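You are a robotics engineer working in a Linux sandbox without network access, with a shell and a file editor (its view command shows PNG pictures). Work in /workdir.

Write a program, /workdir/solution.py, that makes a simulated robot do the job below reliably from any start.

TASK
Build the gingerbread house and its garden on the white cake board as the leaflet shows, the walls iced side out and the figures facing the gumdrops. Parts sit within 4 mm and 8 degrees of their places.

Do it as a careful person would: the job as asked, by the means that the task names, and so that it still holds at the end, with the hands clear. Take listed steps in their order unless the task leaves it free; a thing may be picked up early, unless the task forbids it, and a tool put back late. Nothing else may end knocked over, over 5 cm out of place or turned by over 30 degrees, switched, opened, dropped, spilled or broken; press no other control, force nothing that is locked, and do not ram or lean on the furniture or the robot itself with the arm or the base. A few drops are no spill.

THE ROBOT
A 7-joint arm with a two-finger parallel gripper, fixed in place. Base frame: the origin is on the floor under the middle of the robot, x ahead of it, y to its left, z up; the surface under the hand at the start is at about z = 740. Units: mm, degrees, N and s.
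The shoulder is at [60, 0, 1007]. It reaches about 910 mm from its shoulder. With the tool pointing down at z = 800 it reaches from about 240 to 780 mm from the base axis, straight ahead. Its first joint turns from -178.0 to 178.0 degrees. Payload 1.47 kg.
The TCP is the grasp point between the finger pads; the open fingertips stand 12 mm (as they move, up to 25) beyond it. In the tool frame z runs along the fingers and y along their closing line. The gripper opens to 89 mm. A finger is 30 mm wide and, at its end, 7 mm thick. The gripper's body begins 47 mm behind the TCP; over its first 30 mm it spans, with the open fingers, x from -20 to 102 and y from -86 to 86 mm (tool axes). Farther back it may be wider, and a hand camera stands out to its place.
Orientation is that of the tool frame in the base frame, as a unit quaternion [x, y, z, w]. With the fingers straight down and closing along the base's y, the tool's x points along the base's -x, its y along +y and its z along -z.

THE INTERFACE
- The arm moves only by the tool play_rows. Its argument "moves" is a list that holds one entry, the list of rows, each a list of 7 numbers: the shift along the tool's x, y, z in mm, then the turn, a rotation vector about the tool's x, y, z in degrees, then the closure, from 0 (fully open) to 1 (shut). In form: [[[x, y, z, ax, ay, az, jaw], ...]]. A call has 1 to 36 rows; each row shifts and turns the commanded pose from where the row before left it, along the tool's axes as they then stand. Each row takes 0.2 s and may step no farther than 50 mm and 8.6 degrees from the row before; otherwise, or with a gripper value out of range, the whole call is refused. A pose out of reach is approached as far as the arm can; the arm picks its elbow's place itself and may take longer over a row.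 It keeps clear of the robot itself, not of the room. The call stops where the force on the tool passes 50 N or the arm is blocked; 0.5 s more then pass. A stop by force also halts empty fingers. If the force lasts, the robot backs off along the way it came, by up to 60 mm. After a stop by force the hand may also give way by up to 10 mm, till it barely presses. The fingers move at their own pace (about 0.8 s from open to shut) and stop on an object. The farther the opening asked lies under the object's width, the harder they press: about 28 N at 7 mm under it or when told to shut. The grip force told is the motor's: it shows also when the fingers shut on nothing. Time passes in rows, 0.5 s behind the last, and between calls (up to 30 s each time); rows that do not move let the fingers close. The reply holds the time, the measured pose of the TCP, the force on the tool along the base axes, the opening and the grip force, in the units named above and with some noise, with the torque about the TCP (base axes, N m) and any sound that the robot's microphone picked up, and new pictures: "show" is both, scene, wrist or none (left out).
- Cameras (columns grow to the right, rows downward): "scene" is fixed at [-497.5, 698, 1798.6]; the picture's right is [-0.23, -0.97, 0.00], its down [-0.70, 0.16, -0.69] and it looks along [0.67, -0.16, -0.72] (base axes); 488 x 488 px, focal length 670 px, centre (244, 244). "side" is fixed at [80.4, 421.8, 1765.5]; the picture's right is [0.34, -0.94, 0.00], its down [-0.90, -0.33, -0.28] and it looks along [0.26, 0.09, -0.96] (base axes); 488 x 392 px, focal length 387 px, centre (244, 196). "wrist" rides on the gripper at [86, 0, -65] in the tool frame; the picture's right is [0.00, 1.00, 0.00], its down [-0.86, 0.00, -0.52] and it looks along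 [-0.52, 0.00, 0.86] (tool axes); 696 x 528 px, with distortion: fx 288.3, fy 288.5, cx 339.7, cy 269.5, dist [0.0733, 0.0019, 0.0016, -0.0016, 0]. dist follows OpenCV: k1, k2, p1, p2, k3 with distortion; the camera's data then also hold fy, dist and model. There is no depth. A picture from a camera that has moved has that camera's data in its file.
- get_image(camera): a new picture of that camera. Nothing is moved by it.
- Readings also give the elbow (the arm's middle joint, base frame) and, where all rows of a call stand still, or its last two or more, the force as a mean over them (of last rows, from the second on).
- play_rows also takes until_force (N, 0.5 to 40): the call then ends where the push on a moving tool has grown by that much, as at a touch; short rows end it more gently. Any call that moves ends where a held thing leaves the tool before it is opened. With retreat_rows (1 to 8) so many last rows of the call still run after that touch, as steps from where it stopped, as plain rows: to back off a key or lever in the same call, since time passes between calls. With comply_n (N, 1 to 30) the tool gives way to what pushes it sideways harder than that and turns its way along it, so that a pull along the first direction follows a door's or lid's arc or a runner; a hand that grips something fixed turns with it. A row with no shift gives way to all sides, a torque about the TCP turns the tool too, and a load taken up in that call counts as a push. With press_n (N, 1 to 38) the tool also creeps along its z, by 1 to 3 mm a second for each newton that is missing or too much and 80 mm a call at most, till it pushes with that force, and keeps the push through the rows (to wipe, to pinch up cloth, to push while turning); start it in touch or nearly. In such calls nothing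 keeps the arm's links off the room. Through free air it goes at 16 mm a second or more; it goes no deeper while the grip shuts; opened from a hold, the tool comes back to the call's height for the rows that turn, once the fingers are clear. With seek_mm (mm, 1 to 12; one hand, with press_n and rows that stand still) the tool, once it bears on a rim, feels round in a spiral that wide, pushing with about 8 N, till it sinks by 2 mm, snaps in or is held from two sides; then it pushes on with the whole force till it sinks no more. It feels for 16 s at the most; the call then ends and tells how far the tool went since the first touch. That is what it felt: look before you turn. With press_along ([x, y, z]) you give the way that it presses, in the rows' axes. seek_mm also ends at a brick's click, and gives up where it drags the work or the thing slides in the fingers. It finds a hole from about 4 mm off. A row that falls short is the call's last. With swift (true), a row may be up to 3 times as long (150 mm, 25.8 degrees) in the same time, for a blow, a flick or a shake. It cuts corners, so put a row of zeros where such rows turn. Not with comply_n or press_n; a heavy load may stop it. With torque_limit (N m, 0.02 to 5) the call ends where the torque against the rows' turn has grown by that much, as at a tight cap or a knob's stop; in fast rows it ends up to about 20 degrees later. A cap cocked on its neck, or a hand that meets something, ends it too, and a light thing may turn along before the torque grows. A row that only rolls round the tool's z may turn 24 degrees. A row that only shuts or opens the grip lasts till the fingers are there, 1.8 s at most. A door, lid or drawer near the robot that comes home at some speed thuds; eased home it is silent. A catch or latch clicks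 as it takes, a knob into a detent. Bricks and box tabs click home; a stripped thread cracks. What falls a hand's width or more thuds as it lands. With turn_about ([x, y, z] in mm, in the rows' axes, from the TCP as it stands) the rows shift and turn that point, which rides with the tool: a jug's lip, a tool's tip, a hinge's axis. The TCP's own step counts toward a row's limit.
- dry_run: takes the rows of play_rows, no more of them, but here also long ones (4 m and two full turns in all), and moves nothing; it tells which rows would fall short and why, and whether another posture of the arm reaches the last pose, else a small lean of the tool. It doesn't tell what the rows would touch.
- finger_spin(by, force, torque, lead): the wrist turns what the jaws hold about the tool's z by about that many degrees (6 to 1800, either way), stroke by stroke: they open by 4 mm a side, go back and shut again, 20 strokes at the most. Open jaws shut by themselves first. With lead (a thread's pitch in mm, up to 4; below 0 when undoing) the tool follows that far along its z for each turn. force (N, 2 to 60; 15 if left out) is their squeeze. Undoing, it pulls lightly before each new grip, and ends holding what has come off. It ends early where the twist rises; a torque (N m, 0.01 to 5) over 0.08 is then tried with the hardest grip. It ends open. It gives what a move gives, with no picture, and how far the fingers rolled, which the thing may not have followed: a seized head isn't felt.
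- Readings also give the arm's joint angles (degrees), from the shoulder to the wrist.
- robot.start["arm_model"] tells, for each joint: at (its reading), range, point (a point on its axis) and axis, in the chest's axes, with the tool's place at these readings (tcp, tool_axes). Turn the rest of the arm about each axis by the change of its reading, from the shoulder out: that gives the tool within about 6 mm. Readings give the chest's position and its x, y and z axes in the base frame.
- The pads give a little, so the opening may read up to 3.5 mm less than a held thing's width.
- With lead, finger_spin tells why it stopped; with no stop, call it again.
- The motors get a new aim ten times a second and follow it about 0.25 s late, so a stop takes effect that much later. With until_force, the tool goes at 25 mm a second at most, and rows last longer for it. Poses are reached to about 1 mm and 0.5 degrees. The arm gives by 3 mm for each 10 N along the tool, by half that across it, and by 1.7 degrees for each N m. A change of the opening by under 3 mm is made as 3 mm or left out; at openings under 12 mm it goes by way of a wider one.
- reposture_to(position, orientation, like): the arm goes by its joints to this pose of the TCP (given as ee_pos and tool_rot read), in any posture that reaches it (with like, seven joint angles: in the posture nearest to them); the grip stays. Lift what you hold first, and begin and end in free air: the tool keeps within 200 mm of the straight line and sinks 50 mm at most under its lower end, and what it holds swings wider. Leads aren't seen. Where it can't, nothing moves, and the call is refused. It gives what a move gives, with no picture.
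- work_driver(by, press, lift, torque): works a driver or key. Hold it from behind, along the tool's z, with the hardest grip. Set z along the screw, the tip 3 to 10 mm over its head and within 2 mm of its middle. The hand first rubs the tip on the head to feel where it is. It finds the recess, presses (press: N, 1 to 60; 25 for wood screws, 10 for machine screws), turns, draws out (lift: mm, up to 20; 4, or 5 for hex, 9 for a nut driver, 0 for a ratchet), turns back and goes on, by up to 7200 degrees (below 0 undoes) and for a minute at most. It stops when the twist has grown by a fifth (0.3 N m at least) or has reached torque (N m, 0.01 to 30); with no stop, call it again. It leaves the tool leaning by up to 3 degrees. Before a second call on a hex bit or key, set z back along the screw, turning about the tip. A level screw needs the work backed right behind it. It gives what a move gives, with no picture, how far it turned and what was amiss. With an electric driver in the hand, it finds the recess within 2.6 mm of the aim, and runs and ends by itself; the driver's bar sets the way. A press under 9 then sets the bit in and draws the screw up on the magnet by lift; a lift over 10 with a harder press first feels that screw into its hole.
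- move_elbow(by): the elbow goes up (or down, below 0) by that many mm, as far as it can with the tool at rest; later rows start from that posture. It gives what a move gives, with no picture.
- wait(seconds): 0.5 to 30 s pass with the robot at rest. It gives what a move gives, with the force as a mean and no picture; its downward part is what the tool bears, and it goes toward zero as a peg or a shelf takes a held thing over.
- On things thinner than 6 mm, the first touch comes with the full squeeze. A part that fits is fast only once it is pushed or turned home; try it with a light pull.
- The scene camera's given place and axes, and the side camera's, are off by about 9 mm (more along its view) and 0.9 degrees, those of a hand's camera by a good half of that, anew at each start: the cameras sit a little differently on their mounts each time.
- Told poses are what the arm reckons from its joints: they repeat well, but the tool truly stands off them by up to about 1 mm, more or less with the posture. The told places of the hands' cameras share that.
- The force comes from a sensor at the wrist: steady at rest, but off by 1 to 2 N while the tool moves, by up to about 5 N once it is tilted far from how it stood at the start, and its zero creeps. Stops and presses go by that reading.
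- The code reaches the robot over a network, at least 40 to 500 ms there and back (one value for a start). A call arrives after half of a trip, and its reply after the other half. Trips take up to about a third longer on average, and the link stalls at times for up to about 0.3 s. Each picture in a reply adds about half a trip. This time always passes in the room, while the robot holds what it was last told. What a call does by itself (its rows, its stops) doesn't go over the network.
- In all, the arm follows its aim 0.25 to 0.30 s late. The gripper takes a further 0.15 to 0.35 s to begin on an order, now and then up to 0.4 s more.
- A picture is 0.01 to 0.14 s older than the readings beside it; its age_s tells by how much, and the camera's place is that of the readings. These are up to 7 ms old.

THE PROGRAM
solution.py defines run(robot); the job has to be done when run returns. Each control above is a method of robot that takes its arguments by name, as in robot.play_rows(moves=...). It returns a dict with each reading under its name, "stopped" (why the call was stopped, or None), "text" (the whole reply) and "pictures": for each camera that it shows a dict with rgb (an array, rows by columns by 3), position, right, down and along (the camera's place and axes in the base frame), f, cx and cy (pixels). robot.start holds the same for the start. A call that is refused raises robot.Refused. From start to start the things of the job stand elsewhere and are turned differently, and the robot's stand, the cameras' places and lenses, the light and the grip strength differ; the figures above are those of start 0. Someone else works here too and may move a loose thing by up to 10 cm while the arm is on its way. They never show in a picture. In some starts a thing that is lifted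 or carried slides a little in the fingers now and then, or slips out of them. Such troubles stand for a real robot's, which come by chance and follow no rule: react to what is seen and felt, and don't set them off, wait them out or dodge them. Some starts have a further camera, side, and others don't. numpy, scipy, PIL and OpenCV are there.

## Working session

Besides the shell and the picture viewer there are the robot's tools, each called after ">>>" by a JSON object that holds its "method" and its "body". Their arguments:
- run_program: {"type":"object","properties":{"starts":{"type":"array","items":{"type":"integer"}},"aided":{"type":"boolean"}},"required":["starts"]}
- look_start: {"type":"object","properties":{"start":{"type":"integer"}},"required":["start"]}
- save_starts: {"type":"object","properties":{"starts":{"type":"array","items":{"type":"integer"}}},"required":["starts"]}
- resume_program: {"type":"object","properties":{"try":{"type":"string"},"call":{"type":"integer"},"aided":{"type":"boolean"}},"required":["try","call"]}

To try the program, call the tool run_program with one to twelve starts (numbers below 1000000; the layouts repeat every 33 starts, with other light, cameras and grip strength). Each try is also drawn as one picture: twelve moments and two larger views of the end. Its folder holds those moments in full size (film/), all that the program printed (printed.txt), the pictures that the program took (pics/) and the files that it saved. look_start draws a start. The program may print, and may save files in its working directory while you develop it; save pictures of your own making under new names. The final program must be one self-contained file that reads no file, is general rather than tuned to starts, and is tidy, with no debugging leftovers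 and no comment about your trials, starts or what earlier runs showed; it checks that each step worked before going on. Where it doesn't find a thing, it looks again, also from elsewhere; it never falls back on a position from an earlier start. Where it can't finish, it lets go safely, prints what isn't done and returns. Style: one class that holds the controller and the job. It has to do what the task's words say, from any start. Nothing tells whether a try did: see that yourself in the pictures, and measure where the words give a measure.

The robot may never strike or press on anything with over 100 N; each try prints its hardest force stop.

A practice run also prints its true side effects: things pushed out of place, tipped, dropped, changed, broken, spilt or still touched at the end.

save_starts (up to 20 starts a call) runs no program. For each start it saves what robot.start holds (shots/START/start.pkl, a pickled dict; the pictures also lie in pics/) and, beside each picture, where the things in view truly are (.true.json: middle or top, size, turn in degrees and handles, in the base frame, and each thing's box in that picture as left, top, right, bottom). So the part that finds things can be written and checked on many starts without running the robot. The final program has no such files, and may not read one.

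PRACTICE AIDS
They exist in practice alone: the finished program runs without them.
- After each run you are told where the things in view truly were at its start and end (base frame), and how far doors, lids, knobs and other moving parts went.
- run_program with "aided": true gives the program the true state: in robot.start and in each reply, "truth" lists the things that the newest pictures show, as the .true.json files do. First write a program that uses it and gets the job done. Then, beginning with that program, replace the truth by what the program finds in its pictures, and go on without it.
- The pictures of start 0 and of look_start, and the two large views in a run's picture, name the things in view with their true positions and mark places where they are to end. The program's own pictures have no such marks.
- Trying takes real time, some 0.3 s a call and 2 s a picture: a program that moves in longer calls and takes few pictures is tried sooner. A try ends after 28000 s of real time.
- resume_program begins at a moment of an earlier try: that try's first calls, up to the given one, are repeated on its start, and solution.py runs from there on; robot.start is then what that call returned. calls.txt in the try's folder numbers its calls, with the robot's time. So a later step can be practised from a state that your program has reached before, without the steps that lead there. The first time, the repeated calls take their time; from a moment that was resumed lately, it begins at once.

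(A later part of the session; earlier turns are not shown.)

```bash
cd /workdir && cat src/b_ctl.py
```

```text
class Builder:
    """The controller and the job."""

    def __init__(self, robot):
        self.robot = robot
        self.shoulder = np.add(robot.start["chest position"], robot.start["arm_model"]["point"][1])
        self.table = 740.0
        self.floor = self.table + 275      # the hand stays above this; it is lowered once the table is mapped
        self.lens_error = np.eye(4)        # the hand camera's true pose within its told pose
        self.gains = {}                    # each camera's white balance
        self.things = []
        self.held = self.hold = None       # the thing in the fingers, and its pose in the tool frame
        self.gap = OPEN                    # the opening asked for
        self.tray_pulls = 0
        self.trouble = "none"
        self.note(robot.start)
        self.aim = self.tool               # the commanded pose
        self.board = self.add("board", BOARD)
        self.rack = self.add("rack", RACK)
        self.tray = self.add("tray", TRAY)
        self.leaflet = self.add("leaflet", LEAFLET)
        self.parts = [self.add(*step) for step in STEPS]

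    # ------------------------------------------------------------ the model of the table

    def add(self, name, form, stand=None, seat=None, goal=None):
        """Adds a thing whose pose is not known yet; `misses` counts the failed tries to set it down."""
        thing = Record(name=name, shape=form, kind=form.kind, paint=form.paint or name.split()[0],
                       pose=None, low=None, high=None, on=stand and getattr(self, stand), seat=seat, goal=goal,
                       done=False, misses=0)
        self.things.append(thing)
        return thing

    def put(self, thing, T):
        """Sets the pose of a thing; what stands on it goes along. With None it is lost, but its bounds are kept."""
        for other in self.things:
            if other.on is thing and T is not None and (thing.pose is None or other.pose is not None):
                self.put(other, T @ (other.seat if thing.pose is None else inv(thing.pose) @ other.pose))
        thing.pose = T
        if T is not None:
            corners = carry(T, thing.shape.corners)
            thing.low, thing.high = corners.min(0), corners.max(0)
            thing.hulls = [faces @ inv(T) for faces in thing.shape.hulls]

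    def known(self, *but):
        return [t for t in self.things if t.pose is not None and not any(t is other for other in but)]

    @staticmethod
    def middle(thing):
        return carry(thing.pose, thing.shape.middle)

    def hidden(self, points, eye, thing=None, view=None):
        """Which points are out of sight from the eye, or seen against something of the thing's own paint."""
        out = np.zeros(len(points), bool)
        beyond = points + 150 * unit(points - eye)
        for other in self.known(thing):
            alike = thing is not None and other.paint == thing.paint != "wood"
            margin = -1.0 if other.kind == "base" else 1.5
            for faces in other.hulls:
                out |= crosses(beyond if alike else points, eye, faces - (0, 0, 0, margin))
        if view is not None:
            back = inv(view.tool)
            for faces in gripper(round(view.gap)).hulls:
                out |= crosses(points, eye, faces @ back - (0, 0, 0, 1.5))
        return out

    def clearance(self, T, gap, but=(), load=None):
        """The least distance (up to 25 mm) from the hand and its load to the things on the table."""
        points = gripper(round(gap)).points
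        if load is not None:
            points = np.concatenate([points, np.insert(load, 3, 0, axis=1)])
        arm = self.posture(T)
        slack = np.append(points[:, 3], [95] + [60] * 5)      # the wrist may swing round the hand's axis
        points = np.concatenate([carry(T, points[:, :3]), [arm.hub], np.linspace(arm.wrist, arm.elbow, 5)])
        least = min(25.0, np.min(points[:, 2] - slack) - self.floor)
        low, high = (points - slack[:, None]).T.copy(), (points + slack[:, None]).T.copy()
        for thing in self.known(self.held, *but):
            near = np.all((low < thing.high[:, None] + least) & (high > thing.low[:, None] - least), axis=0)
            if near.any():
                for faces in thing.hulls:
                    least = min(least, np.min((points[near] @ faces[:, :3].T + faces[:, 3]).max(1) - slack[near]))
        return least

    # ------------------------------------------------------------ the arm

    def posture(self, T):
        """The arm's shape for this tool pose, with the elbow up."""
        z = T[:3, 2]
        hub = T[:3, 3] - 247 * z - self.shoulder
        level_axis = unit(cross(UP, hub))
        forearm = unit(hub) + 0.3 * cross(level_axis, unit(hub))
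        for _ in range(3):
            offset = unit(forearm - (forearm @ z) * z)
            wrist = hub - 76 * offset
            span = norm(wrist)
            along = wrist / span
            below = unit(along * along[2] - UP)
            dip = np.arccos(min(1.0, (span ** 2 + 351.2 ** 2 - 297.7 ** 2) / (2 * 351.2 * span)))
            forearm = np.cos(dip + 0.2225) * along + np.sin(dip + 0.2225) * below
        return Record(span=span, bend=angle(forearm, z), roll=angle(cross(forearm, z), level_axis),
                      twist=angle(offset, T[:3, 0]), hub=self.shoulder + hub, wrist=self.shoulder + wrist,
                      elbow=self.shoulder + wrist - 351.2 * (np.cos(dip) * along + np.sin(dip) * below))

    def strain(self, T):
        """The cost of a tool pose: zero where it is easy for the arm, infinite where the arm can't take it."""
        arm = self.posture(T)
        excess = ((arm.span - 600) / 42, (230 - arm.span) / 70, (35 - arm.bend) / 23, (arm.bend - 125) / 30,
                  (arm.roll - 55) / 45, (arm.twist - 120) / 42, (abs(self.twist(T)) - 125) / 40)
        return np.inf if max(excess) > 1 else 2 * sum(max(0, e) ** 2 for e in excess)

    def twist(self, T):
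        """How far the hand is rolled from the middle of the last joint's range."""
        twist = wrap(side_of(T) - bearing(T[:3, 3] - 247 * T[:3, 2] - self.shoulder))
        if T is self.aim:
            return wrap(twist + self.reply["joint angles"][6]) - self.reply["joint angles"][6]
        return twist

    def path(self, waypoints, step=40.0, turn=7.5):
        """One pose for each row, through the waypoints; the hand rolls the way that its last joint allows."""
        poses, start = [], self.aim
        for end in waypoints:
            roll = self.twist(end) - self.twist(start)
            poses += leg(start, end, roll + wrap(side_of(end) - side_of(start) - roll), step, turn)
            start = end
        return poses

    def note(self, reply):
        """Takes in the robot's readings."""
        self.reply = reply
        self.shots += "wrist" in (reply.get("pictures") or {})  #D
        self.tool = pose(*reply["ee_pos"], *Rotation.from_quat(reply["tool_rot"]).as_rotvec(degrees=True))
        if self.held is not None:
            self.put(self.held, self.tool @ self.hold)

    def play(self, poses, show="none", **options):
        """Runs through the poses. Gives False where a wanted touch ended the move early.

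        The robot rounds each row, so the rows are rounded here and each makes up for the one before."""
        for first in range(0, len(poses), 36):
            rows, aims = [], [self.aim]
            for T in poses[first:first + 36]:
                step = inv(aims[-1]) @ T
                rows.append([*step[:3, 3].round(1).tolist(), *spin(step).round(2).tolist(), float(1 - self.gap / OPEN)])
                aims.append(aims[-1] @ pose(*rows[-1][:6]))
            self.note(self.robot.play_rows(moves=[rows], show=show if first + 36 >= len(poses) else "none", **options))
            self.calls += 1  #D
            self.aim, stopped = aims[-1], self.reply["stopped"]
            self.watch()  #D
            if self.held is not None and self.reply["grip_force"] < 0.5:
                self.log("LOST", stopped, self.extra(), self.reply["finger_gap"], self.reply["grip_force"])  #D
                self.put(self.held, None)
                self.aim, self.held = self.tool, None
                raise RuntimeError("it slipped out of the fingers")
            if "leant on" in self.reply["text"]:
                self.aim = self.tool
                raise RuntimeError("the arm touched something")
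            if stopped or "out of reach" in self.reply["text"]:
                self.aim = self.tool
                if "until_force" not in options or not stopped: self.log("STOP", stopped, self.extra())  #D
                if stopped and "until_force" in options:
                    return False
                raise RuntimeError(f"a move was cut short: {stopped or 'out of reach'}")
            if self.extra(): self.log("TEXT", self.extra())  #D
        error = inv(self.aim) @ self.tool
        if norm(error[:3, 3]) > 2.5: self.log("OFF", error[:3, 3], spin(error), self.reply["joint angles"])  #D
        if not any(rows[-1][:6]):
            self.aim = self.aim @ pose(*(0.25 * error[:3, 3]), *(0.25 * spin(error)))
        return True

    def move(self, *waypoints, step=40.0, rest=1, **options):
        poses = self.path(waypoints, step)
        return self.play(poses + poses[-1:] * rest, **options)

    def within_reach(self, T):
        """The pose, drawn toward the robot as far as the arm needs."""
        for _ in range(30):
            if self.posture(T).span < 630:
                break
            T = pose(*(10 * unit((self.shoulder - T[:3, 3]) * (1, 1, 0)))) @ T
        return T

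    def route(self, goal, **options):
        """Goes to the goal by the lowest way that stays clear of everything."""
        load = None if self.held is None else carry(self.hold, self.held.shape.edges[::3, 0])
        wanted = min(20.0, *(self.clearance(T, self.gap, load=load) - 0.5 for T in (self.aim, goal)))
        top = max(self.aim[2, 3], goal[2, 3])
        best, widest = None, -np.inf
        for rise in (None, 0, 30, 60, 100, 150, 200, 250):
            way = [goal] if rise is None else [self.within_reach(at((*T[:2, 3], top + rise), T))
                                               for T in (self.aim, goal)] + [goal]
            room = 0.0
            for T in self.path(way, 15.0):
                ends = min(norm((T - end)[:3, 3]) for end in (self.aim, goal))
                clearance = self.clearance(T, self.gap, load=load)
                blocked = clearance < min(wanted, 2.0) - 0.5 or self.posture(T).span > 644
                room = -np.inf if blocked else min(room, clearance - min(20.0, wanted + ends / 6))
                if room <= widest:
                    break
            if room > widest:
                best, widest = way, room
            if room == 0:
                break
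        if widest < 0: self.log("tight way", widest, wanted)  #D
        if best is None:
            raise RuntimeError("there is no clear way")
        self.move(*best, **options)

    def overhead(self):
        """An easy pose high above the table, in the direction in which the hand is now."""
        out = bearing(self.aim[:3, 3] - self.shoulder)
        place = self.shoulder[:2] + 460 * pose(rz=out)[:2, 0]
        height = max(self.floor + 45, self.table + 300)
        return at((*place, height), downward(out + np.clip(self.twist(self.aim), -100, 100)))

    def unwind(self):
        """Brings the arm back to its plain posture, high over the table."""
        above = self.overhead()
        if abs(self.reply["joint angles"][0]) < 170:
            self.route(above)
        self.log("unwind", self.reply["joint angles"])  #D
        like = [bearing(above[:3, 3] - self.shoulder), 0, 0, self.reply["joint angles"][3], 0, 70, -self.twist(above)]
        self.note(self.robot.reposture_to(position=above[:3, 3].tolist(), like=[float(joint) for joint in like],
                                          orientation=Rotation.from_matrix(above[:3, :3]).as_quat().tolist()))
        self.log("unwound", self.reply["joint angles"], self.extra())  #D
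        self.aim = self.tool

    def travel(self, goal, **options):
        """Takes the route to the goal. Rows wind the shoulder round and let the elbow sag; both are put right."""
        joints, far = self.reply["joint angles"], norm((goal - self.aim)[:3, 3]) > 120
        if abs(joints[0]) > 160 or abs(joints[2]) > (80 if not far else 65 if joints[1] > -10 else 35):
            with contextlib.suppress(self.robot.Refused):
                self.unwind()
        self.route(goal, **options)
        sag = self.posture(goal).elbow[2] - self.reply["elbow"][2]
        if sag > 50:
            self.log("SAG", sag, self.reply["joint angles"])  #D
            self.note(self.robot.move_elbow(by=float(sag)))
            self.log("  raised", self.posture(goal).elbow[2] - self.reply["elbow"][2], self.reply["joint angles"], (self.tool - goal)[:3, 3], self.extra())  #D
            self.aim = self.tool
            self.move(goal, **options)

    def set_gap(self, gap):
        self.gap = gap
        self.play([self.aim])

    # ------------------------------------------------------------ seeing

    def view(self, camera, picture):
        """A white-balanced picture with its camera's pose and lens."""
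        told = np.eye(4)
        u, _, v = np.linalg.svd(np.transpose([picture["right"], picture["down"], picture["along"]]))
        told[:3, :3], told[:3, 3] = u @ v, picture["position"]
        fx, fy = picture["f"], picture.get("fy", picture["f"])
        lens = np.array([[fx, 0, picture["cx"]], [0, fy, picture["cy"]], [0, 0, 1]])
        return Record(camera=camera, told=told, pose=told @ self.lens_error if camera == "wrist" else told,
                      number=self.shots - 1 if camera == "wrist" else 0,  #D
                      lens=lens, dist=np.array(picture.get("dist", np.zeros(5)), float), tool=self.tool,
                      gap=self.reply["finger_gap"],
                      rgb=(picture["rgb"] * self.gains.get(camera, 1.0)).astype(np.float32))

    def view_from(self, T):
        self.travel(T, rest=2, show="wrist")
        return self.latest()

    def latest(self):
        return self.view("wrist", self.reply["pictures"]["wrist"])

    def look(self, point, distance, toward=UP, like=None, earlier=(), thing=None):
        """A picture of the point from about this distance and direction, and from elsewhere than the earlier views."""
        like = self.aim if like is None else like
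        spots = [(u, v) for u in (0, -0.35, 0.35, -0.7, 0.7) for v in (-0.15, -0.45)]
        sights = unit(np.array([(-0.52 - 0.855 * v, u, 0.855 - 0.52 * v) for u, v in spots]))
        size = np.degrees(np.arctan2(thing.shape.radius, distance)) if thing else 0
        spill = [max(0, size + np.degrees(np.arctan(max(abs(u) * 0.8, -v))) - 40) / 4 for u, v in spots]
        options = []
        for R in [like] + [downward(side, *lean) for side in range(0, 360, 30)
                           for lean in ((0, 0), (20, 0), (35, 0), (-15, 0), (10, 25), (10, -25))]:
            turning = norm(spin(inv(like) @ R)) / 70
            for (u, v), outside, sight in zip(spots, spill, sights @ R[:3, :3].T):
                cost = turning + 2 * u * u + abs(v) + outside + angle(-sight, toward) / 12
                cost += sum(max(0, 35 - angle(sight, point - view.pose[:3, 3])) / 8 for view in earlier)
                options += [(cost + 2.5 * (far - 1), at(point - sight * distance * far - R[:3, :3] @ LENS, R))
                            for far in (1, 1.3, 1.7, 2.3)]

        def surcharge(T):
            strain = self.strain(T)
            if strain == np.inf or self.clearance(T, self.gap) < 16:
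                return np.inf
            blocked = self.hidden(np.array([point + UP]), carry(T, LENS), thing)[0]
            return 2 * strain + max(0, self.posture(T).roll - 25) / 20 + 4 * blocked

        _, best = cheapest(options, surcharge)
        if best is None:
            raise RuntimeError("there is no place to look from")
        return self.view_from(best)

    def match(self, thing, T, view, reach):
        """The thing's visible edge samples, and where the picture shows them."""
        edges = outline(thing.shape.edges, T, view)
        pixels, normal = trace(view, edges, T)
        seen = framed(view, pixels) & ~self.hidden(carry(T, edges[:, 0]), view.pose[:3, 3], thing, view)
        if thing.kind == "biscuit":
            columns, rows = np.round(pixels + 2.5 * normal)[seen].astype(int).T
            seen[seen] = stencil(view, thing.shape.solids, T)[rows, columns] == 0
        if thing.kind == "base":
            # A plate's rim is passed over where the foot of its side lies close enough to be taken for it.
            side = np.sum((project(view, carry(T, edges[:, 0] - 16 * UP)) - pixels) * normal, axis=1)
            seen &= (side < 0.4) | (side > reach + 2)
        if not seen.any():
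            return None
        points, pixels, normal = edges[seen, 0], pixels[seen], normal[seen]
        offset, contrast = find_edges(view, pixels, normal, thing.paint, reach)
        good = contrast > 0.08
        return Record(view=view, points=points[good], normal=normal[good], count=len(points),
                      pixels=(pixels + normal * offset[:, None])[good], hits=np.sum(good / (1 + offset ** 4)))

    def fit(self, thing, views, slack, start=None, reach=6, axes=None):
        """Fits a thing to the views, within the slack along and about the given axes (else its own).

        Gives its pose and the share of its visible outline that lies on edges in the pictures."""
        start = thing.pose if start is None else start
        axes = start if axes is None else axes
        within, x, score = inv(axes) @ start, np.zeros(6), 0.0
        for reach in (reach, reach // 2 + 1, min(reach, 3), 2, 2):
            found = [m for view in views if (m := self.match(thing, axes @ pose(*x) @ within, view, reach))]
            if sum(len(m.points) for m in found) < 10:
                x, score = np.zeros(6), 0.0
                break
            score = sum(m.hits for m in found) / (sum(m.count for m in found) + 5)
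            x = adjust(lambda x: np.concatenate([misfit(m, m.view, axes @ pose(*x) @ within) for m in found]),
                       x, np.array(slack, float), reach / 5)
        T = axes @ pose(*x) @ within
        if thing.paint == "candy" and thing is not self.held:
            score = (score + self.stripes(thing, T, views)) / 2
        if found: self.draw(thing, T, found, x, score)  #D
        return T, score

    def stripes(self, thing, T, views):
        """How well the views show red stripes along a candy stick at the pose T, whose white parts hardly show."""
        axis = carry(T, np.linspace(*thing.shape.solids[0][[0, -1]].mean(axis=1), 50))
        along, red = unit(axis[-1] - axis[0]), []
        for view in views:
            sight = unit(view.pose[:3, 3] - axis)
            points = axis + 6 * unit(sight - np.outer(sight @ along, along))
            seen = framed(view, project(view, points)) & ~self.hidden(points, view.pose[:3, 3], thing, view)
            red += list(is_red(view, points)[seen & (abs(sight @ along) < 0.95)])
        return min(1.0, 2.2 * sum(red) / (len(red) + 3))

    def sweep(self, thing, views, around, radius, turns, step):
        """Tries every shift within the radius and each of these turns about the vertical; gives the best poses."""
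        inner = int(radius / step)
        outer = inner + int(norm(thing.shape.corners, axis=1).max() / step) + 2
        ground = around[:2, 3] + step * np.moveaxis(np.mgrid[-outer:outer + 1, -outer:outer + 1], 0, 2)

        @functools.lru_cache(maxsize=None)
        def slopes(number, height):
            pixels = project(views[number], np.insert(ground, 2, height, axis=2))
            tone = cv2.GaussianBlur(likeness(read(views[number], pixels), thing.paint).astype(np.float32), (0, 0), 0.8)
            slope = np.array(np.gradient(tone))
            return slope / (norm(slope, axis=0) + 0.05) * framed(views[number], pixels, 2)

        results = []
        for turn in turns:
            T = at(around[:3, 3], pose(rz=turn) @ around)
            total, count = np.zeros((2 * inner + 1, 2 * inner + 1), np.float32), 0
            for number, view in enumerate(views):
                edges = outline(thing.shape.edges, T, view)
                edges = edges[::len(edges) // 130 + 1]
                points = carry(T, edges[:, 0])
                normals = np.cross(points - view.pose[:3, 3], edges[:, 1] @ T[:3, :3].T)
                normals = unit(normals[:, :2] * np.sum(normals * (edges[:, 2] @ T[:3, :3].T), axis=1)[:, None])
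                cells = np.round((points[:, :2] - around[:2, 3]) / step).astype(int) + outer
                for (i, j), height, (a, b) in zip(cells, points[:, 2], normals.astype(np.float32)):
                    slope = slopes(number, 2 * round(height / 2))[:, i - inner:i + inner + 1, j - inner:j + inner + 1]
                    total -= a * slope[0] + b * slope[1]
                count += len(edges)
            best = np.unravel_index(np.argmax(total), total.shape)
            results.append((total.max() / count, pose(*(np.subtract(best, inner) * step)) @ T))
        return [T for _, T in sorted(results, key=lambda result: -result[0])]

    def search(self, thing, views, around, radius, turns, step, slack=FLAT):
        """Sweeps for a thing and fits the likeliest poses. Gives the best pose and its score."""
        likeliest = self.sweep(thing, views, around, radius, turns, step)[:3]
        return max((self.fit(thing, views, slack, T) for T in likeliest), key=lambda result: result[1])

    # ------------------------------------------------------------ the survey

    def find_board(self):
        """Finds the board in the fixed cameras' pictures, else by panning the hand camera over the table."""
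        ahead = pose(*(self.shoulder[:2] + (380, 0)), self.table + 16)
        guesses = [self.search(self.board, [self.view(camera, picture)], ahead, 620, range(0, 360, 3), 5)
                   for camera, picture in self.robot.start["pictures"].items()]
        self.log("guesses", [(T[:2, 3], round(bearing(T[:3, 0])), round(s, 2)) for T, s in guesses])  #D
        places = [T[:3, 3] for T, _ in sorted(guesses, key=lambda guess: -guess[1])]
        places += [carry(pose(rz=turn), ahead[:3, 3]) for turn in (0, 45, -45, 90, -90)]
        twist = self.twist(self.aim)
        above = (*self.aim[:2, 3], max(self.aim[2, 3], self.floor + 45))
        self.move(self.within_reach(at(above, pose(rz=np.clip(twist, -90, 90) - twist) @ self.aim)))
        for place in places:
            view = self.look(place, 380, like=downward(bearing(place - self.shoulder), 15))
            T, score = self.search(self.board, [view], pose(*place), 250, range(0, 360, 3), 4, (9, 9, 9, 1, 1, 5))
            self.log("board", T[:3, 3], bearing(T[:3, 0]), score)  #D
            if score > 0.55:
                self.put(self.board, T)
                return view
        raise RuntimeError("the board was not found")

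    def find_stands(self, views):
        """Finds the leaflet behind the board, the rack to its left and the tray to its right."""
        for thing, place, seen in ((self.leaflet, (175, 170, -16), (175, 190, 0)),
                                   (self.tray, (290, -20, 0), (290, -20, 0)),
                                   (self.rack, (-290, -20, 0), (-290, -20, 0))):
            around, own = level(self.board.pose) @ pose(*place), []
            for _ in range(4):
                own.append(self.look(carry(self.board.pose, seen), 380, earlier=own))
                T, score = self.search(thing, views + own, around, 150, np.arange(-25, 26, 2), 4, (9, 9, 4, 0, 0, 5))
                self.log(thing.name, (inv(self.board.pose) @ T)[:3, 3], bearing((inv(self.board.pose) @ T)[:3, 0]), score)  #D
                if score > 0.4:
                    break
            else:
                raise RuntimeError(f"the {thing.name} was not found")
            self.put(thing, T)
            views = views + own
        return views

    def calibrate(self, far_views):
        """Finds how the hand camera truly sits, from these views of the board and from close ones all round."""
        centre = self.board.pose[:3, 3]
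        out = bearing(centre - self.shoulder)
        views = list(far_views)
        for side, pitch, distance in ((115, 0, 215), (60, 30, 190), (10, -10, 240), (-50, 25, 190), (-115, 0, 215),
                                      (-90, 30, 200)):
            like = downward(out + side, pitch)
            views.append(self.look(centre, distance, toward=like[:3, :3] @ (0.39, 0, -0.92), like=like))
        start, x = level(self.board.pose), np.zeros(12)

        def seen(view, x):
            return Record(**{**vars(view), "pose": view.told @ pose(*x[6:])})

        # To begin with, the board is sought in each view by itself.
        alone = [self.search(self.board, [view], start, 36, range(-4, 5), 3, (9, 9, 9, 1, 1, 3)) for view in views]
        found = [self.match(self.board, T, view, 2) for view, (T, score) in zip(views, alone) if score > 0.4]
        self.log("alone", [round(s, 2) for _, s in alone])  #D
        for reach in (30, 12, 5, 3, 2, 2):
            if reach < 10:
                T = start @ pose(*x[:6])
                found = [m for view in views if (m := self.match(self.board, T, seen(view, x), reach))]
            if len(found) < 3:
                raise RuntimeError("the board is not where it was")
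            x = adjust(lambda x: np.concatenate([misfit(m, seen(m.view, x), start @ pose(*x[:6])) for m in found]),
                       x, np.array((20, 20, 9, 0, 0, 3, 6, 6, 6, 1, 1, 1.0)), reach / 5)
        self.log("calibration", x, [round(m.hits / m.count, 2) for m in found])  #D
        if sum(m.hits for m in found) < 0.6 * sum(m.count for m in found):
            raise RuntimeError("the board is not where it was")
        self.lens_error = pose(*x[6:])
        self.put(self.board, start @ pose(*x[:6]))
        self.floor = self.table = self.board.pose[2, 3] - 16
        views = [seen(view, x) for view in views]
        top = carry(self.board.pose, np.insert(np.mgrid[-120:121:8, -100:101:8].reshape(2, -1).T, 2, 0, axis=1))
        white = np.median(np.concatenate([read(view, project(view, top)[None])[0] for view in views[-6:]]), axis=0)
        self.gains["wrist"] = white[1] / white
        self.log("white", white, self.board.pose[:3, 3], bearing(self.board.pose[:3, 0]))  #D
        for thing, height in ((self.leaflet, 0), (self.rack, 16), (self.tray, 16)):
            start = at((*thing.pose[:2, 3], self.table + height), level(thing.pose))
            T, score = self.search(thing, views[:-6], start, 30, range(-3, 4), 3, (9, 9, 0, 0, 0, 3))
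            self.put(thing, self.fit(thing, views, (9, 9, 1, 0, 0, 3), T, 4)[0])
            self.log("  stand", thing.name, (inv(start) @ thing.pose)[:3, 3], score, self.fit(thing, views, (9, 9, 1, 0, 0, 3), T, 4)[1])  #D
```

```bash
cd /workdir && sed -n 522,552p src/c_job.py; cat t57.py; echo ------; cat t58.py; echo -----; cat rep.py; echo ----; cat src/z_debug.py; echo; cat mkresume.py
```

```text
        self.log("  lifted", self.reply["grip_force"], self.reply["wrist_force"])  #D

    # ------------------------------------------------------------ placing

    def check_hold(self, view):
        """Compares the held thing with a picture, and notes how it has slid in the fingers."""
        thing = self.held
        pads = view.tool @ pose(z=12)
        still, expected = self.fit(thing, [view], (0.3, 0.3, 0.3, 0.25, 0.3, 0.25), reach=3, axes=pads)
        slack = (0.6 if thing.kind == "post" else 3, 0.3, 3, 0.3, 3, 0.3)
        slid, score = self.fit(thing, [view], slack, reach=14, axes=pads)
        D = inv(pads) @ slid @ inv(thing.pose) @ pads; E = inv(pads) @ still @ inv(thing.pose) @ pads  #D
        self.log("  hold", expected, E[:3, 3], spin(E), "loose", score, D[:3, 3], spin(D), self.reply["grip_force"])  #D
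        steady = score < max(expected + 0.15, 0.4)
        if not steady: self.log("SLID")  #D
        if not steady or thing.kind == "post":
            self.put(thing, still if steady else slid)
            self.hold = inv(view.tool) @ thing.pose
        return steady

    def bring(self, T, **options):
        """Moves the held thing to the pose T."""
        return self.move(T @ inv(self.hold), **options)

    def easiest(self, *poses):
        """The number of the pose of the held thing that suits the arm best and leaves the hand most room."""
        tools = [T @ inv(self.hold) for T in poses]
        return int(np.argmin([self.strain(T) - self.clearance(T, self.gap) / 10 for T in tools]))

    def ease_down(self, T, step):
        """Lowers the held thing through free air. The force reading is noisy in motion, so one stop is passed over."""
__name__='x'; exec(open('t56.py').read())
Builder.log=lambda s,*a: print(*[round(x,2) if isinstance(x,float) else x for x in a])
slab=b.parts[5]; b.put(b.parts[4],b.board.pose@b.parts[4].goal)
V={c:view(f'runs/034_start103/pics/{c:03d}_wrist.png') for c in (157,158,159,184)}
# exact tool<-camera from the logged run
m=[v for f in d['fits'] for v in f['views'] if v['camera']=='wrist'][-1]; C=inv(m['tool'])@m['pose']
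for v in V.values(): v.tool=v.pose@inv(C); v.gap=22
goal=b.board.pose@slab.goal@pose(y=2,z=22)
hold=inv(V[157].tool)@goal; print('hold',hold[:3,3],spin(inv(np.diag([1,-1,-1,1]))@hold))
b.held=slab; b.hold=hold; tiles=[]
for c in (157,158,159):
    v=V[c]; print(c,'tool in goal',(inv(goal)@v.tool)[:3,3],spin(inv(V[157].tool)@v.tool))
    b.put(slab,v.tool@b.hold); before=slab.pose; b.check_hold(v)
    best=max((b.fit(slab,[v],(3,.3,3,.3,3,.3),v.tool@pose(x,0,z)@about((0,0,18),pose(ry=r))@hold,10,v.tool@pose(z=12)) for x in (-4,0,4) for z in (-4,0,4) for r in (-8,0,8)),key=lambda r:r[1])
    pads=v.tool@pose(z=12); D=inv(pads)@best[0]@inv(v.tool@hold)@pads; print('   best',best[1],D[:3,3],spin(D))
    im=cv2.resize(v.rgb[...,::-1].clip(0,255).astype('u1')[60:440,60:500],None,fx=1.8,fy=1.8); im=(255*(im/255.)**.7).astype('u1')
    for U,col in ((before,(255,255,0)),(slab.pose,(255,0,255)),(best[0],(0,255,0))):
        for p in (project(v,carry(U,outline(slab.shape.edges,U,v)[:,0]))-60)*1.8: cv2.circle(im,tuple(int(x) for x in p),1,col,-1)
    tiles.append(im)
cv2.imwrite('v/a.png',np.hstack([tiles[0],tiles[2]]))
------
exec(open('t57.py').read().split("for c in (157,158,159):")[0])
V[149]=view('runs/034_start103/pics/149_wrist.png'); V[148]=view('runs/034_start103/pics/148_wrist.png')
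for c in (157,159):
    v=V[c]; pads=v.tool@pose(z=12); R=[]
    for x in (-5,0,5,10):
      for z in (0,5):
        for ry in (-6,0,6):
          for rz in (-5,0,5):
            U,s=b.fit(slab,[v],(3,1,3,1,3,3),v.tool@pose(x,0,z)@about((0,0,18),pose(ry=ry,rz=rz))@hold,8,pads)
            D=inv(pads)@U@inv(v.tool@hold)@pads; R.append((s,*D[:3,3],*spin(D)))
    for r in sorted(R)[::-1][:40:8]: print(c,np.round(r,2))
-----
"""offline replay helpers"""
import sys,json,glob
exec(''.join(open(f'src/{n}.py').read() for n in ('a_core','b_ctl','c_job','z_debug') if glob.glob(f'src/{n}.py')))
import dev
def replay(run):
    run=glob.glob(f'runs/{run}*')[0]; d=pickle.load(open(run+'/dump.pkl','rb'))
    st=pickle.load(open('shots/0/start.pkl','rb')); b=Builder(Record(start=st)); b.lens_error=d['lens_error']; b.gains=d['gains']
    P=sorted(glob.glob(run+'/pics/*_wrist.png')); meta={v['number']:v for f in d['fits'] for v in f['views'] if v['camera']=='wrist'}
    def view(k):
        p=json.load(open(P[k].replace('.png','.json'))); p['rgb']=cv2.imread(P[k])[...,::-1]
        v=b.view('wrist',p); v.number=k
        if k in meta: v.pose,v.tool,v.gap=meta[k]['pose'],meta[k]['tool'],meta[k]['gap']
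        else: v.tool=v.told@inv(pose(86,0,-65,ry=-31.3)@pose(rz=90)); v.gap=88
        return v
    for t in b.things: b.put(t,d['things'].get(t.name))
    if b.board.pose is not None: b.table=b.floor=b.board.pose[2,3]-16
    return b,d,view
def restore(b,d,name,k=0):
    st=[s for s in d['kept'] if s['what'][0]==name][k]
    for t in b.things: t.on=None
    for t,(T,on,done) in zip(b.things,st['things']): b.put(t,None if T is None else np.array(T))
    for t,(T,on,done) in zip(b.things,st['things']): t.on=on and getattr(b,on); t.done=done
    b.aim=np.array(st['aim']); b.gap=st['gap']; b.shoulder=np.array(st['shoulder']); b.table=b.floor=st['table']
    b.reply=dict(b.reply); b.reply['joint angles']=[0,0,0,0,0,0,-wrap(side_of(b.aim)-bearing(b.aim[:3,3]-b.shoulder))]
    return [t for t in b.things if t.name==name][0]
----


import pickle, time, os, traceback  #D
np.set_printoptions(suppress=True, precision=2, linewidth=220, legacy="1.25")  #D
def _log(self, *a):  #D
    print(f"[{self.calls} {self.reply['time']:.0f}s]", *[round(float(x), 2) if isinstance(x, (float, np.floating)) else x for x in a], file=open('log.txt', 'a'))  #D
    if a[0] == "==" and self.held is None: self.kept.append(dict(time=self.reply["time"], what=a[1:], aim=self.aim.tolist(), gap=self.gap, lens=self.lens_error.tolist(), gains=self.gains["wrist"].tolist(), table=self.table, pulls=self.tray_pulls, shoulder=self.shoulder.tolist(), things=[(None if t.pose is None else t.pose.tolist(), t.on and t.on.name, t.done) for t in self.things]))  #D
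def _extra(self):  #D
    return [l for l in self.reply['text'].split('\n') if l.split(':')[0] not in ('time','ee_pos','tool_rot','wrist_force','moment','finger_gap','grip_force','joint angles','elbow','chest position','chest axes','mean force',"joints allow a turn about the tool's z of")]  #D
def _draw(self, thing, T, found, x, score):  #D
    self.fits.append(dict(call=self.calls, name=thing.name, T=T, x=x, score=score, views=[dict(number=m.view.number, camera=m.view.camera, pose=m.view.pose, lens=m.view.lens, dist=m.view.dist, tool=m.view.tool, gap=m.view.gap, count=m.count, pixels=m.pixels.astype('f4'), model=project(m.view, carry(T, outline(thing.shape.edges, T, m.view)[:, 0])).astype('f4')) for m in found]))  #D
def _dump(self):  #D
    pickle.dump(dict(fits=self.fits, gains=self.gains, lens_error=self.lens_error, kept=self.kept, trail=self.trail, things={t.name: t.pose for t in self.things}), open('dump.pkl', 'wb'))  #D
    print("cpu", round(time.process_time() - _t0), "calls", self.calls, "shots", self.shots)  #D
def _watch(self):  #D
    self.trail.append((self.calls, self.reply["time"], self.tool, self.reply["joint angles"], self.reply["wrist_force"], self.reply["grip_force"], self.reply["finger_gap"], self.held and self.held.name, self.hold, self.reply.get("truth")))  #D
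    truth = self.reply.get("truth")  #D
    if truth and self.held is not None and self.held.kind != "gumdrop" and self.reply.get("pictures"):  #D
        things = truth["things"] if isinstance(truth, dict) else truth  #D
        mid = self.middle(self.held); t = min(things, key=lambda t: norm(t["centre"] - mid))  #D
        self.log("    truth", t["name"], (t["centre"] - mid) @ self.tool[:3, :3])  #D
Builder.watch, Builder.trail = _watch, []  #D
Builder.log, Builder.extra, Builder.draw, Builder.dump, Builder.calls, Builder.shots, Builder.fits, Builder.kept = _log, _extra, _draw, _dump, 0, 0, [], []  #D
_t0 = time.process_time()  #D
Builder.counts = {}  #D

"""mkresume.py RUN part k : dev solution.py that takes up the state kept at that attempt; prints the call to resume from"""
import sys,pickle,glob,os,re
run=glob.glob(f'runs/{sys.argv[1]}*')[0]; d=pickle.load(open(run+'/dump.pkl','rb'))
st=[s for s in d['kept'] if s['what'][0]==sys.argv[2]][int(sys.argv[3])]
os.system('python build.py c_job')
open('solution.py','a').write(f'''
ST={st!r}
def _survey(b):
    for t in b.things: t.on=None
    for t,(T,on,done) in zip(b.things,ST['things']): b.put(t,None if T is None else np.array(T))
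    for t,(T,on,done) in zip(b.things,ST['things']): t.on=on and getattr(b,on); t.done=done
    b.aim=np.array(ST['aim']); b.gap=ST['gap']; b.shoulder=np.array(ST['shoulder']); b.table=b.floor=ST['table']
    b.lens_error=np.array(ST['lens']); b.gains['wrist']=np.array(ST['gains']); b.tray_pulls=ST['pulls']
Builder.survey=_survey
def _build(b):
    b.survey()
    for p in b.parts:
        if p.name in {sys.argv[4:] or [sys.argv[2]]!r}: b.assemble(p)
    print([p.name for p in b.parts if not p.done])
Builder.build=_build
''')
calls=[l.split() for l in open(run+'/calls.txt') if re.match(r'\d+ ',l)]
print(st['time'],[c for c in calls if abs(float(c[1])-st['time'])<0.3])
```

```bash
cd /workdir && sed -n 1,300p src/a_core.py
```

```text
"""Builds the gingerbread house and its garden on the cake board, as the leaflet shows.

Every thing on the table has a small solid model. The models are fitted to the edges in the hand
camera's pictures, and they tell what is hidden from view and where the hand may go.
Poses are 4 x 4 matrices. Units: mm, degrees, N.
"""
import contextlib
import functools
import itertools
import math
from types import SimpleNamespace as Record

import cv2
import numpy as np
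from numpy.linalg import inv, norm
from scipy.spatial import ConvexHull
from scipy.spatial.transform import Rotation

UP = np.array([0.0, 0.0, 1.0])
FLAT = (9, 9, 0, 0, 0, 5)      # the slack of a fit for a thing that lies flat


# ---------------------------------------------------------------- poses

def pose(x=0.0, y=0.0, z=0.0, rx=0.0, ry=0.0, rz=0.0):
    """The pose with this shift and this rotation vector."""
    T = np.eye(4)
    T[:3, :3] = cv2.Rodrigues(np.radians([rx, ry, rz], dtype=float))[0]
    T[:3, 3] = x, y, z
    return T


def spin(T):
    """The rotation vector of a pose."""
    return np.degrees(Rotation.from_matrix(T[:3, :3]).as_rotvec())


def at(point, T):
    """The pose T, brought to this point without turning it."""
    T = T.copy()
    T[:3, 3] = point
    return T


def about(point, T):
    """The turn T, made about this point."""
    return pose(*point) @ T @ pose(*np.negative(point))


def carry(T, points):
    """These points, moved by the pose T."""
    return np.asarray(points) @ T[:3, :3].T + T[:3, 3]


def unit(v):
    return v / np.sqrt((v * v).sum(axis=-1, keepdims=True) + 1e-18)


def cross(a, b):
    """The cross product of two single vectors; much quicker than numpy's."""
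    return np.array([a[1] * b[2] - a[2] * b[1], a[2] * b[0] - a[0] * b[2], a[0] * b[1] - a[1] * b[0]])


def angle(a, b):
    return math.degrees(math.atan2(math.hypot(*cross(a, b)), np.dot(a, b)))


def swing(a, b):
    """The shortest turn that takes the direction a to the direction b."""
    return pose(0, 0, 0, *(unit(cross(a, b)) * angle(a, b)))


def bearing(v):
    return np.degrees(np.arctan2(v[1], v[0]))


def wrap(degrees):
    return (degrees + 180) % 360 - 180


def downward(side, pitch=0.0, roll=0.0):
    """Fingers down with the camera toward the bearing `side`; pitch raises the camera."""
    return pose(rz=side) @ pose(rx=180) @ pose(ry=pitch) @ pose(rx=roll)


def level(T):
    """The pose T, set upright."""
    return at(T[:3, 3], swing(T[:3, 2], UP) @ T)


# ---------------------------------------------------------------- shapes
# An edge sample is five vectors: point, tangent, outward direction, and the two faces' normals.

def samples(starts, ends, outward, first, second, spacing):
    """Edge samples at about this spacing along each of the straight edges."""
    rows = []
    for a, b, *rest in zip(*(np.reshape(v, (-1, 3)) for v in (starts, ends, outward, first, second))):
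        count = max(1, int(norm(b - a) / spacing))
        rows += [[a + (b - a) * (k + 0.5) / count, unit(b - a), *rest] for k in range(count)]
    return np.array(rows)


def loft(rings, spacing=2.0):
    """The edge samples of a solid given as a stack of counter-clockwise rings."""
    ahead = np.roll(rings, -1, axis=1)
    sides = unit(np.cross((ahead - rings)[:-1] + (ahead - rings)[1:], rings[1:] - rings[:-1]))
    cap = np.broadcast_to(unit(rings[-1].mean(0) - rings[0].mean(0)), rings[:1].shape)
    faces = np.concatenate([-cap, sides, cap])
    return np.concatenate([samples(a, b, unit(m + n), m, n, spacing) for a, b, m, n in (
        (rings, ahead, faces[:-1], faces[1:]), (rings[:-1], rings[1:], np.roll(sides, 1, axis=1), sides))])


def rim(outline, sign=1, spacing=4.0):
    """The edge samples of a top face's outline (of a hole in it with sign -1): they always show."""
    ahead = np.roll(outline, -1, axis=0)
    up = np.broadcast_to(UP, outline.shape)
    return samples(outline, ahead, sign * unit(np.cross(ahead - outline, UP)), up, -up, spacing)


def rectangle(x, y, width, depth, z=0.0):
    return np.array([(x + i * width / 2, y + j * depth / 2, z) for i, j in ((-1, -1), (1, -1), (1, 1), (-1, 1))])


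def circle(x, y, radius, z=0.0, count=28):
    a = np.arange(count) * 2 * np.pi / count
    return np.stack([x + radius * np.cos(a), y + radius * np.sin(a), np.full(count, z)], axis=1)


def block(width, depth, bottom, top, x=0.0, y=0.0):
    return np.array([rectangle(x, y, width, depth, z) for z in (bottom, top)])


def lathe(*profile):
    """A round solid from its (radius, height) pairs."""
    return np.array([circle(0, 0, radius, z) for radius, z in profile])


def cutout(*half):
    """A symmetric biscuit that stands in the x-z plane with its iced side toward -y."""
    outline = list(half) + [(-x, z) for x, z in reversed(half) if x > 0.01]
    return np.array([[(x, y, z) for x, z in outline] for y in (3.5, -3.5)], dtype=float)


def arc(x, z, radius, first, last):
    return [(x + radius * np.cos(a), z + radius * np.sin(a)) for a in np.radians(np.arange(first, last + 1, 15))]


def planes(points):
    """The faces of the convex hull, as rows (normal, offset)."""
    faces = ConvexHull(np.reshape(points, (-1, 3))).equations
    return faces[np.unique(faces.round(3) + 0.0, axis=0, return_index=True)[1]]


def shape(kind, paint, solids, edges=None):
    """The model of a thing: solids that hide and block, and the edges that are sought in pictures."""
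    corners = np.concatenate([s.reshape(-1, 3) for s in solids])
    middle = (corners.min(0) + corners.max(0)) / 2
    return Record(kind=kind, paint=paint, solids=solids, corners=corners, middle=middle,
                  radius=norm(corners - middle, axis=1).max(),
                  hulls=[planes(s[:, ::2] if s.shape[1] == 28 else s) for s in solids],
                  edges=np.concatenate([loft(s) for s in solids]) if edges is None else edges)


def base(paint, width, depth, holes=(), extras=()):
    """A 16 mm plate with its origin in the middle of its top face."""
    edges = np.concatenate([rim(rectangle(0, 0, width, depth)), *holes])
    return shape("base", paint, [block(width, depth, -16, 0), *extras], edges)


def biscuit(*half):
    return shape("biscuit", "ginger", [cutout(*half)])


def mirrored(*places):
    return [(sign * x, y) for x, y in places for sign in (-1, 1)]


BOARD = base("white", 260, 220, [
    rim(rectangle(0, 40, 111, 108), -1, 3), rim(rectangle(0, 40, 95, 92), 1, 3),
    *(rim(rectangle(x, y, 27, 8), -1, 2.5) for x, y in mirrored((103, 25), (92, -50))),
    *(rim(circle(x, y, 6.45, count=16), -1) for x, y in mirrored((36, -52), (110, 88))),
    *(rim(circle(x, -90, 10.2, count=16), -1) for x in range(-100, 101, 50))])
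RACK = base("wood", 250, 270)
TRAY = base("wood", 250, 270, extras=[block(10, 24, 0, 12, x, -71) for x in (-80, 0)])
LEAFLET_FACE = np.array([(-210, 0, 5), (210, 0, 5), (210, 150.7, 266), (-210, 150.7, 266)])
LEAFLET = shape("leaflet", "wood", [np.array([LEAFLET_FACE, LEAFLET_FACE * (1, 1.06, 0)])],
                rim(LEAFLET_FACE, spacing=6.0))
GABLE = biscuit((55, 0), (55, 49.5), (69.1, 58.5), (75.1, 64.7), (70.1, 69.1), (63.9, 62), (0, 116.3))
WALL = biscuit((45, 0), (45, 66))
TREE = biscuit((13, 0), (13, 19), (23, 19), (23, 20.5), (11.8, 38.6), (17.9, 38.6), (17.9, 40), (7.7, 56.4),
               (11.8, 56.4), (11.8, 58), (0.7, 78.8))
MAN = biscuit((13, 0), (13, 13), (17.7, 14.2), (17.7, 21), (9.6, 35.3), (21.2, 35.3), (22.7, 36.8), (22.7, 43.8),
              (7.7, 47.8), *arc(0, 56.7, 10.8, -45, 90))
SNOWMAN = biscuit((13, 0), (13, 13.6), *arc(0, 28.9, 19.9, -30, 60), *arc(0, 55.9, 13, -45, 90))
SLAB = shape("slab", "ginger", [block(128, 82, 0, 6), lathe((11, 6), (11, 20), (6, 23))], loft(block(128, 82, 0, 6)))
POST = shape("post", "candy", [lathe((5.2, 0), (6, 1), (6, 59), (5.2, 60))])
RIDGE = shape("ridge", "candy", [lathe((5.2, -60), (6, -59), (6, 59), (5.2, 60))[..., [2, 0, 1]]])
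END_FOR_END = pose(z=60, rx=180)       # turns a post over
GUMDROP = shape("gumdrop", None, [lathe((8.5, -9.5), (9.5, -8), (9.2, 1.5), (7.8, 7), (5.5, 10.5))])
SCALLOPS = np.array([(x, y - 10 * abs(np.sin(np.pi * x / 20)), 6.7)        # the icing on a roof slab
                     for x in range(-60, 61, 2) for y in (-22, -5, 12, 29)])

# Colours as (log red/green, log blue/green), with the board taken as white.
PAINTS = {"ginger": (0.56, -0.8), "red": (1.05, -0.06), "yellow": (0.17, -1.2), "green": (-0.7, -0.63),
          "orange": (0.6, -0.92), "purple": (0.45, 0.7)}

# The leaflet's steps: each part's name and shape, the stand and seat that hold it, and its place on the board.
PEAK = pose(0, 40, 106.3)
STEPS = [
    ("door gable", GABLE, "rack", pose(-42, 35, -10), pose(0, -10, -10)),
    ("back gable", GABLE, "rack", pose(-42, 105, -10), pose(0, 90, -10, rz=180)),
    ("left wall", WALL, "rack", pose(64, -35, -10), pose(-51.5, 40, -10, rz=-90)),
    ("right wall", WALL, "rack", pose(-64, -35, -10), pose(51.5, 40, -10, rz=90)),
    ("right roof slab", SLAB, None, None, PEAK @ pose(rz=90) @ pose(rx=40) @ pose(y=-42.8)),
    ("left roof slab", SLAB, None, None, PEAK @ pose(rz=-90) @ pose(rx=40) @ pose(y=-42.8)),
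    ("ridge stick", RIDGE, "tray", pose(-40, -71, 12), PEAK @ pose(z=6.5, rz=90)),
    ("back left post", POST, "tray", pose(95, -39, -11), pose(-110, 88, -10)),
    ("back right post", POST, "tray", pose(95, 9, -11), pose(110, 88, -10)),
    ("front left post", POST, "tray", pose(95, 57, -11), pose(-36, -52, -10)),
    ("front right post", POST, "tray", pose(95, 105, -11), pose(36, -52, -10)),
    ("left tree", TREE, "rack", pose(92, 35, -10), pose(-103, 25, -10)),
    ("right tree", TREE, "rack", pose(92, 105, -10), pose(103, 25, -10)),
    ("man", MAN, "rack", pose(50, -100, -10), pose(-92, -50, -10)),
    ("snowman", SNOWMAN, "rack", pose(-50, -100, -10), pose(92, -50, -10)),
    *((f"{colour} gumdrop", GUMDROP, None, None, pose(50 * k - 100, -90, 6.5))
      for k, colour in enumerate(("red", "yellow", "green", "orange", "purple")))]

# For each kind of part: its width, the opening that holds it softly, the least grip force that will do,
# the opening on the way to it, the slack of its fit, and the least score of a fit that shows it is there.
# An opening near or under 6 mm brings the full squeeze, which snaps gingerbread.
HANDLING = {
    "biscuit": Record(width=7, squeeze=6.55, firm=2.5, opening=20, slack=(4, 4, 2, 3, 0.4, 2), sure=0.5),
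    "slab": Record(width=22, squeeze=19.2, firm=4.0, opening=34, slack=(6, 6, 4, 4, 4, 6), sure=0.5),
    "ridge": Record(width=12, squeeze=9.7, firm=4.0, opening=22, slack=(6, 6, 2, 0, 2, 5), sure=0.42),
    "post": Record(width=12, squeeze=9.7, firm=4.0, opening=23, slack=(4, 4, 2, 2, 2, 0), sure=0.38),
    "gumdrop": Record(width=18.5, squeeze=16.2, firm=3.0, opening=27, slack=(4, 4, 4, 25, 25, 0), sure=0.38)}

# The hand's pitch and roll, its shift off a gumdrop, and how far the fingertips go past the gumdrop's middle.
# A pitched finger takes it with its lower corner; a rolled hand reaches farther.
GUMDROP_HOLDS = [
    *((pitch, 0, shift, depth) for depth in (3.5, 6) for pitch, shifts in (
        (0, (0, -4, 4, -7, 7, -10, 10)), (-30, (-10, -6)), (-15, (-10, -5)), (15, (5, 10)), (30, (6, 10)),
        (45, (8, 11)), (60, (10,))) for shift in shifts),
    *((0, roll, shift, 1) for roll in (-16, 16) for shift in (0, -7, 7, -10, 10))]


# ---------------------------------------------------------------- the hand

OPEN = 88.8
LENS = np.array([86.0, 0.0, -65.0])


def fingertip(gap):
    """How far the fingertips stand beyond the tool point at this opening."""
    return 12 - 42.04 + np.sqrt(55.0 ** 2 - (35.465 - (OPEN - gap) / 2) ** 2)


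def skin(corners, spacing):
    """Points all over the convex hull of these corners."""
    points = []
    for a, b, c in corners[ConvexHull(corners).simplices]:
        n = int(max(norm(a - b), norm(b - c), norm(c - a)) / spacing) + 1
        i, j = np.triu_indices(n + 1)
        points.append(a + np.outer(i, b - a) / n + np.outer(j - i, c - a) / n)
    points = np.concatenate(points)
    keep = np.unique(np.round(points / spacing * 1.3), axis=0, return_index=True)[1]
    return np.concatenate([corners, points[keep]])


@functools.lru_cache(maxsize=None)
def gripper(gap):
    """The hand at this opening, in the tool frame: the fingers' hulls, and points (x, y, z, slack) on all of it."""
    pad, tip = gap / 2, fingertip(gap)
    finger = [(pad, tip), (pad + 7, tip), (pad + 35, tip - 57), (pad + 30, tip - 70), (pad, tip - 50)]
    links = [(pad + 4, tip - 42), (pad + 36, tip - 58), (pad + 34, tip - 70), (48, -92), (12, -76)]
    near = [np.array([(x, sign * y, z) for y, z in outline for x in (-half, half)])
            for outline, half in ((finger, 16), (links, 20)) for sign in (-1, 1)]
    far = [np.concatenate([rectangle(0, 0, 44, 60, -52), *block(76, 104, -160, -95)]),
           block(30, 36, -128, -86, x=-48), block(32, 44, -108, -68, x=94),
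           np.concatenate([rectangle(35, 0, 4, 30, -115), rectangle(35, 0, 4, 30, -135),
                           *block(4, 30, -108, -90, x=85)]),
           lathe((48, -300), (48, -160))]
    points = [np.insert(skin(s.reshape(-1, 3), spacing), 3, slack, axis=1)
              for solids, spacing, slack in ((near[:2], 4, 0), (near[2:], 7, 2), (far[:4], 10, 4), (far[4:], 25, 10))
              for s in solids]
    return Record(hulls=[planes(s) for s in near + far[:1]], points=np.concatenate(points))


# ---------------------------------------------------------------- pictures

def project(view, points):
    """Pixels of these points; those behind the camera land far outside the picture."""
    c = (points - view.pose[:3, 3]) @ view.pose[:3, :3]
    depth = np.maximum(c[..., 2], 1e-3)
    x, y = np.clip(c[..., 0] / depth, -4, 4), np.clip(c[..., 1] / depth, -4, 4)
    k1, k2, p1, p2, k3 = view.dist
    r = x * x + y * y
    gain = 1 + r * (k1 + r * (k2 + r * k3))
    u = x * gain + 2 * p1 * x * y + p2 * (r + 2 * x * x)
    v = y * gain + p1 * (r + 2 * y * y) + 2 * p2 * x * y
```

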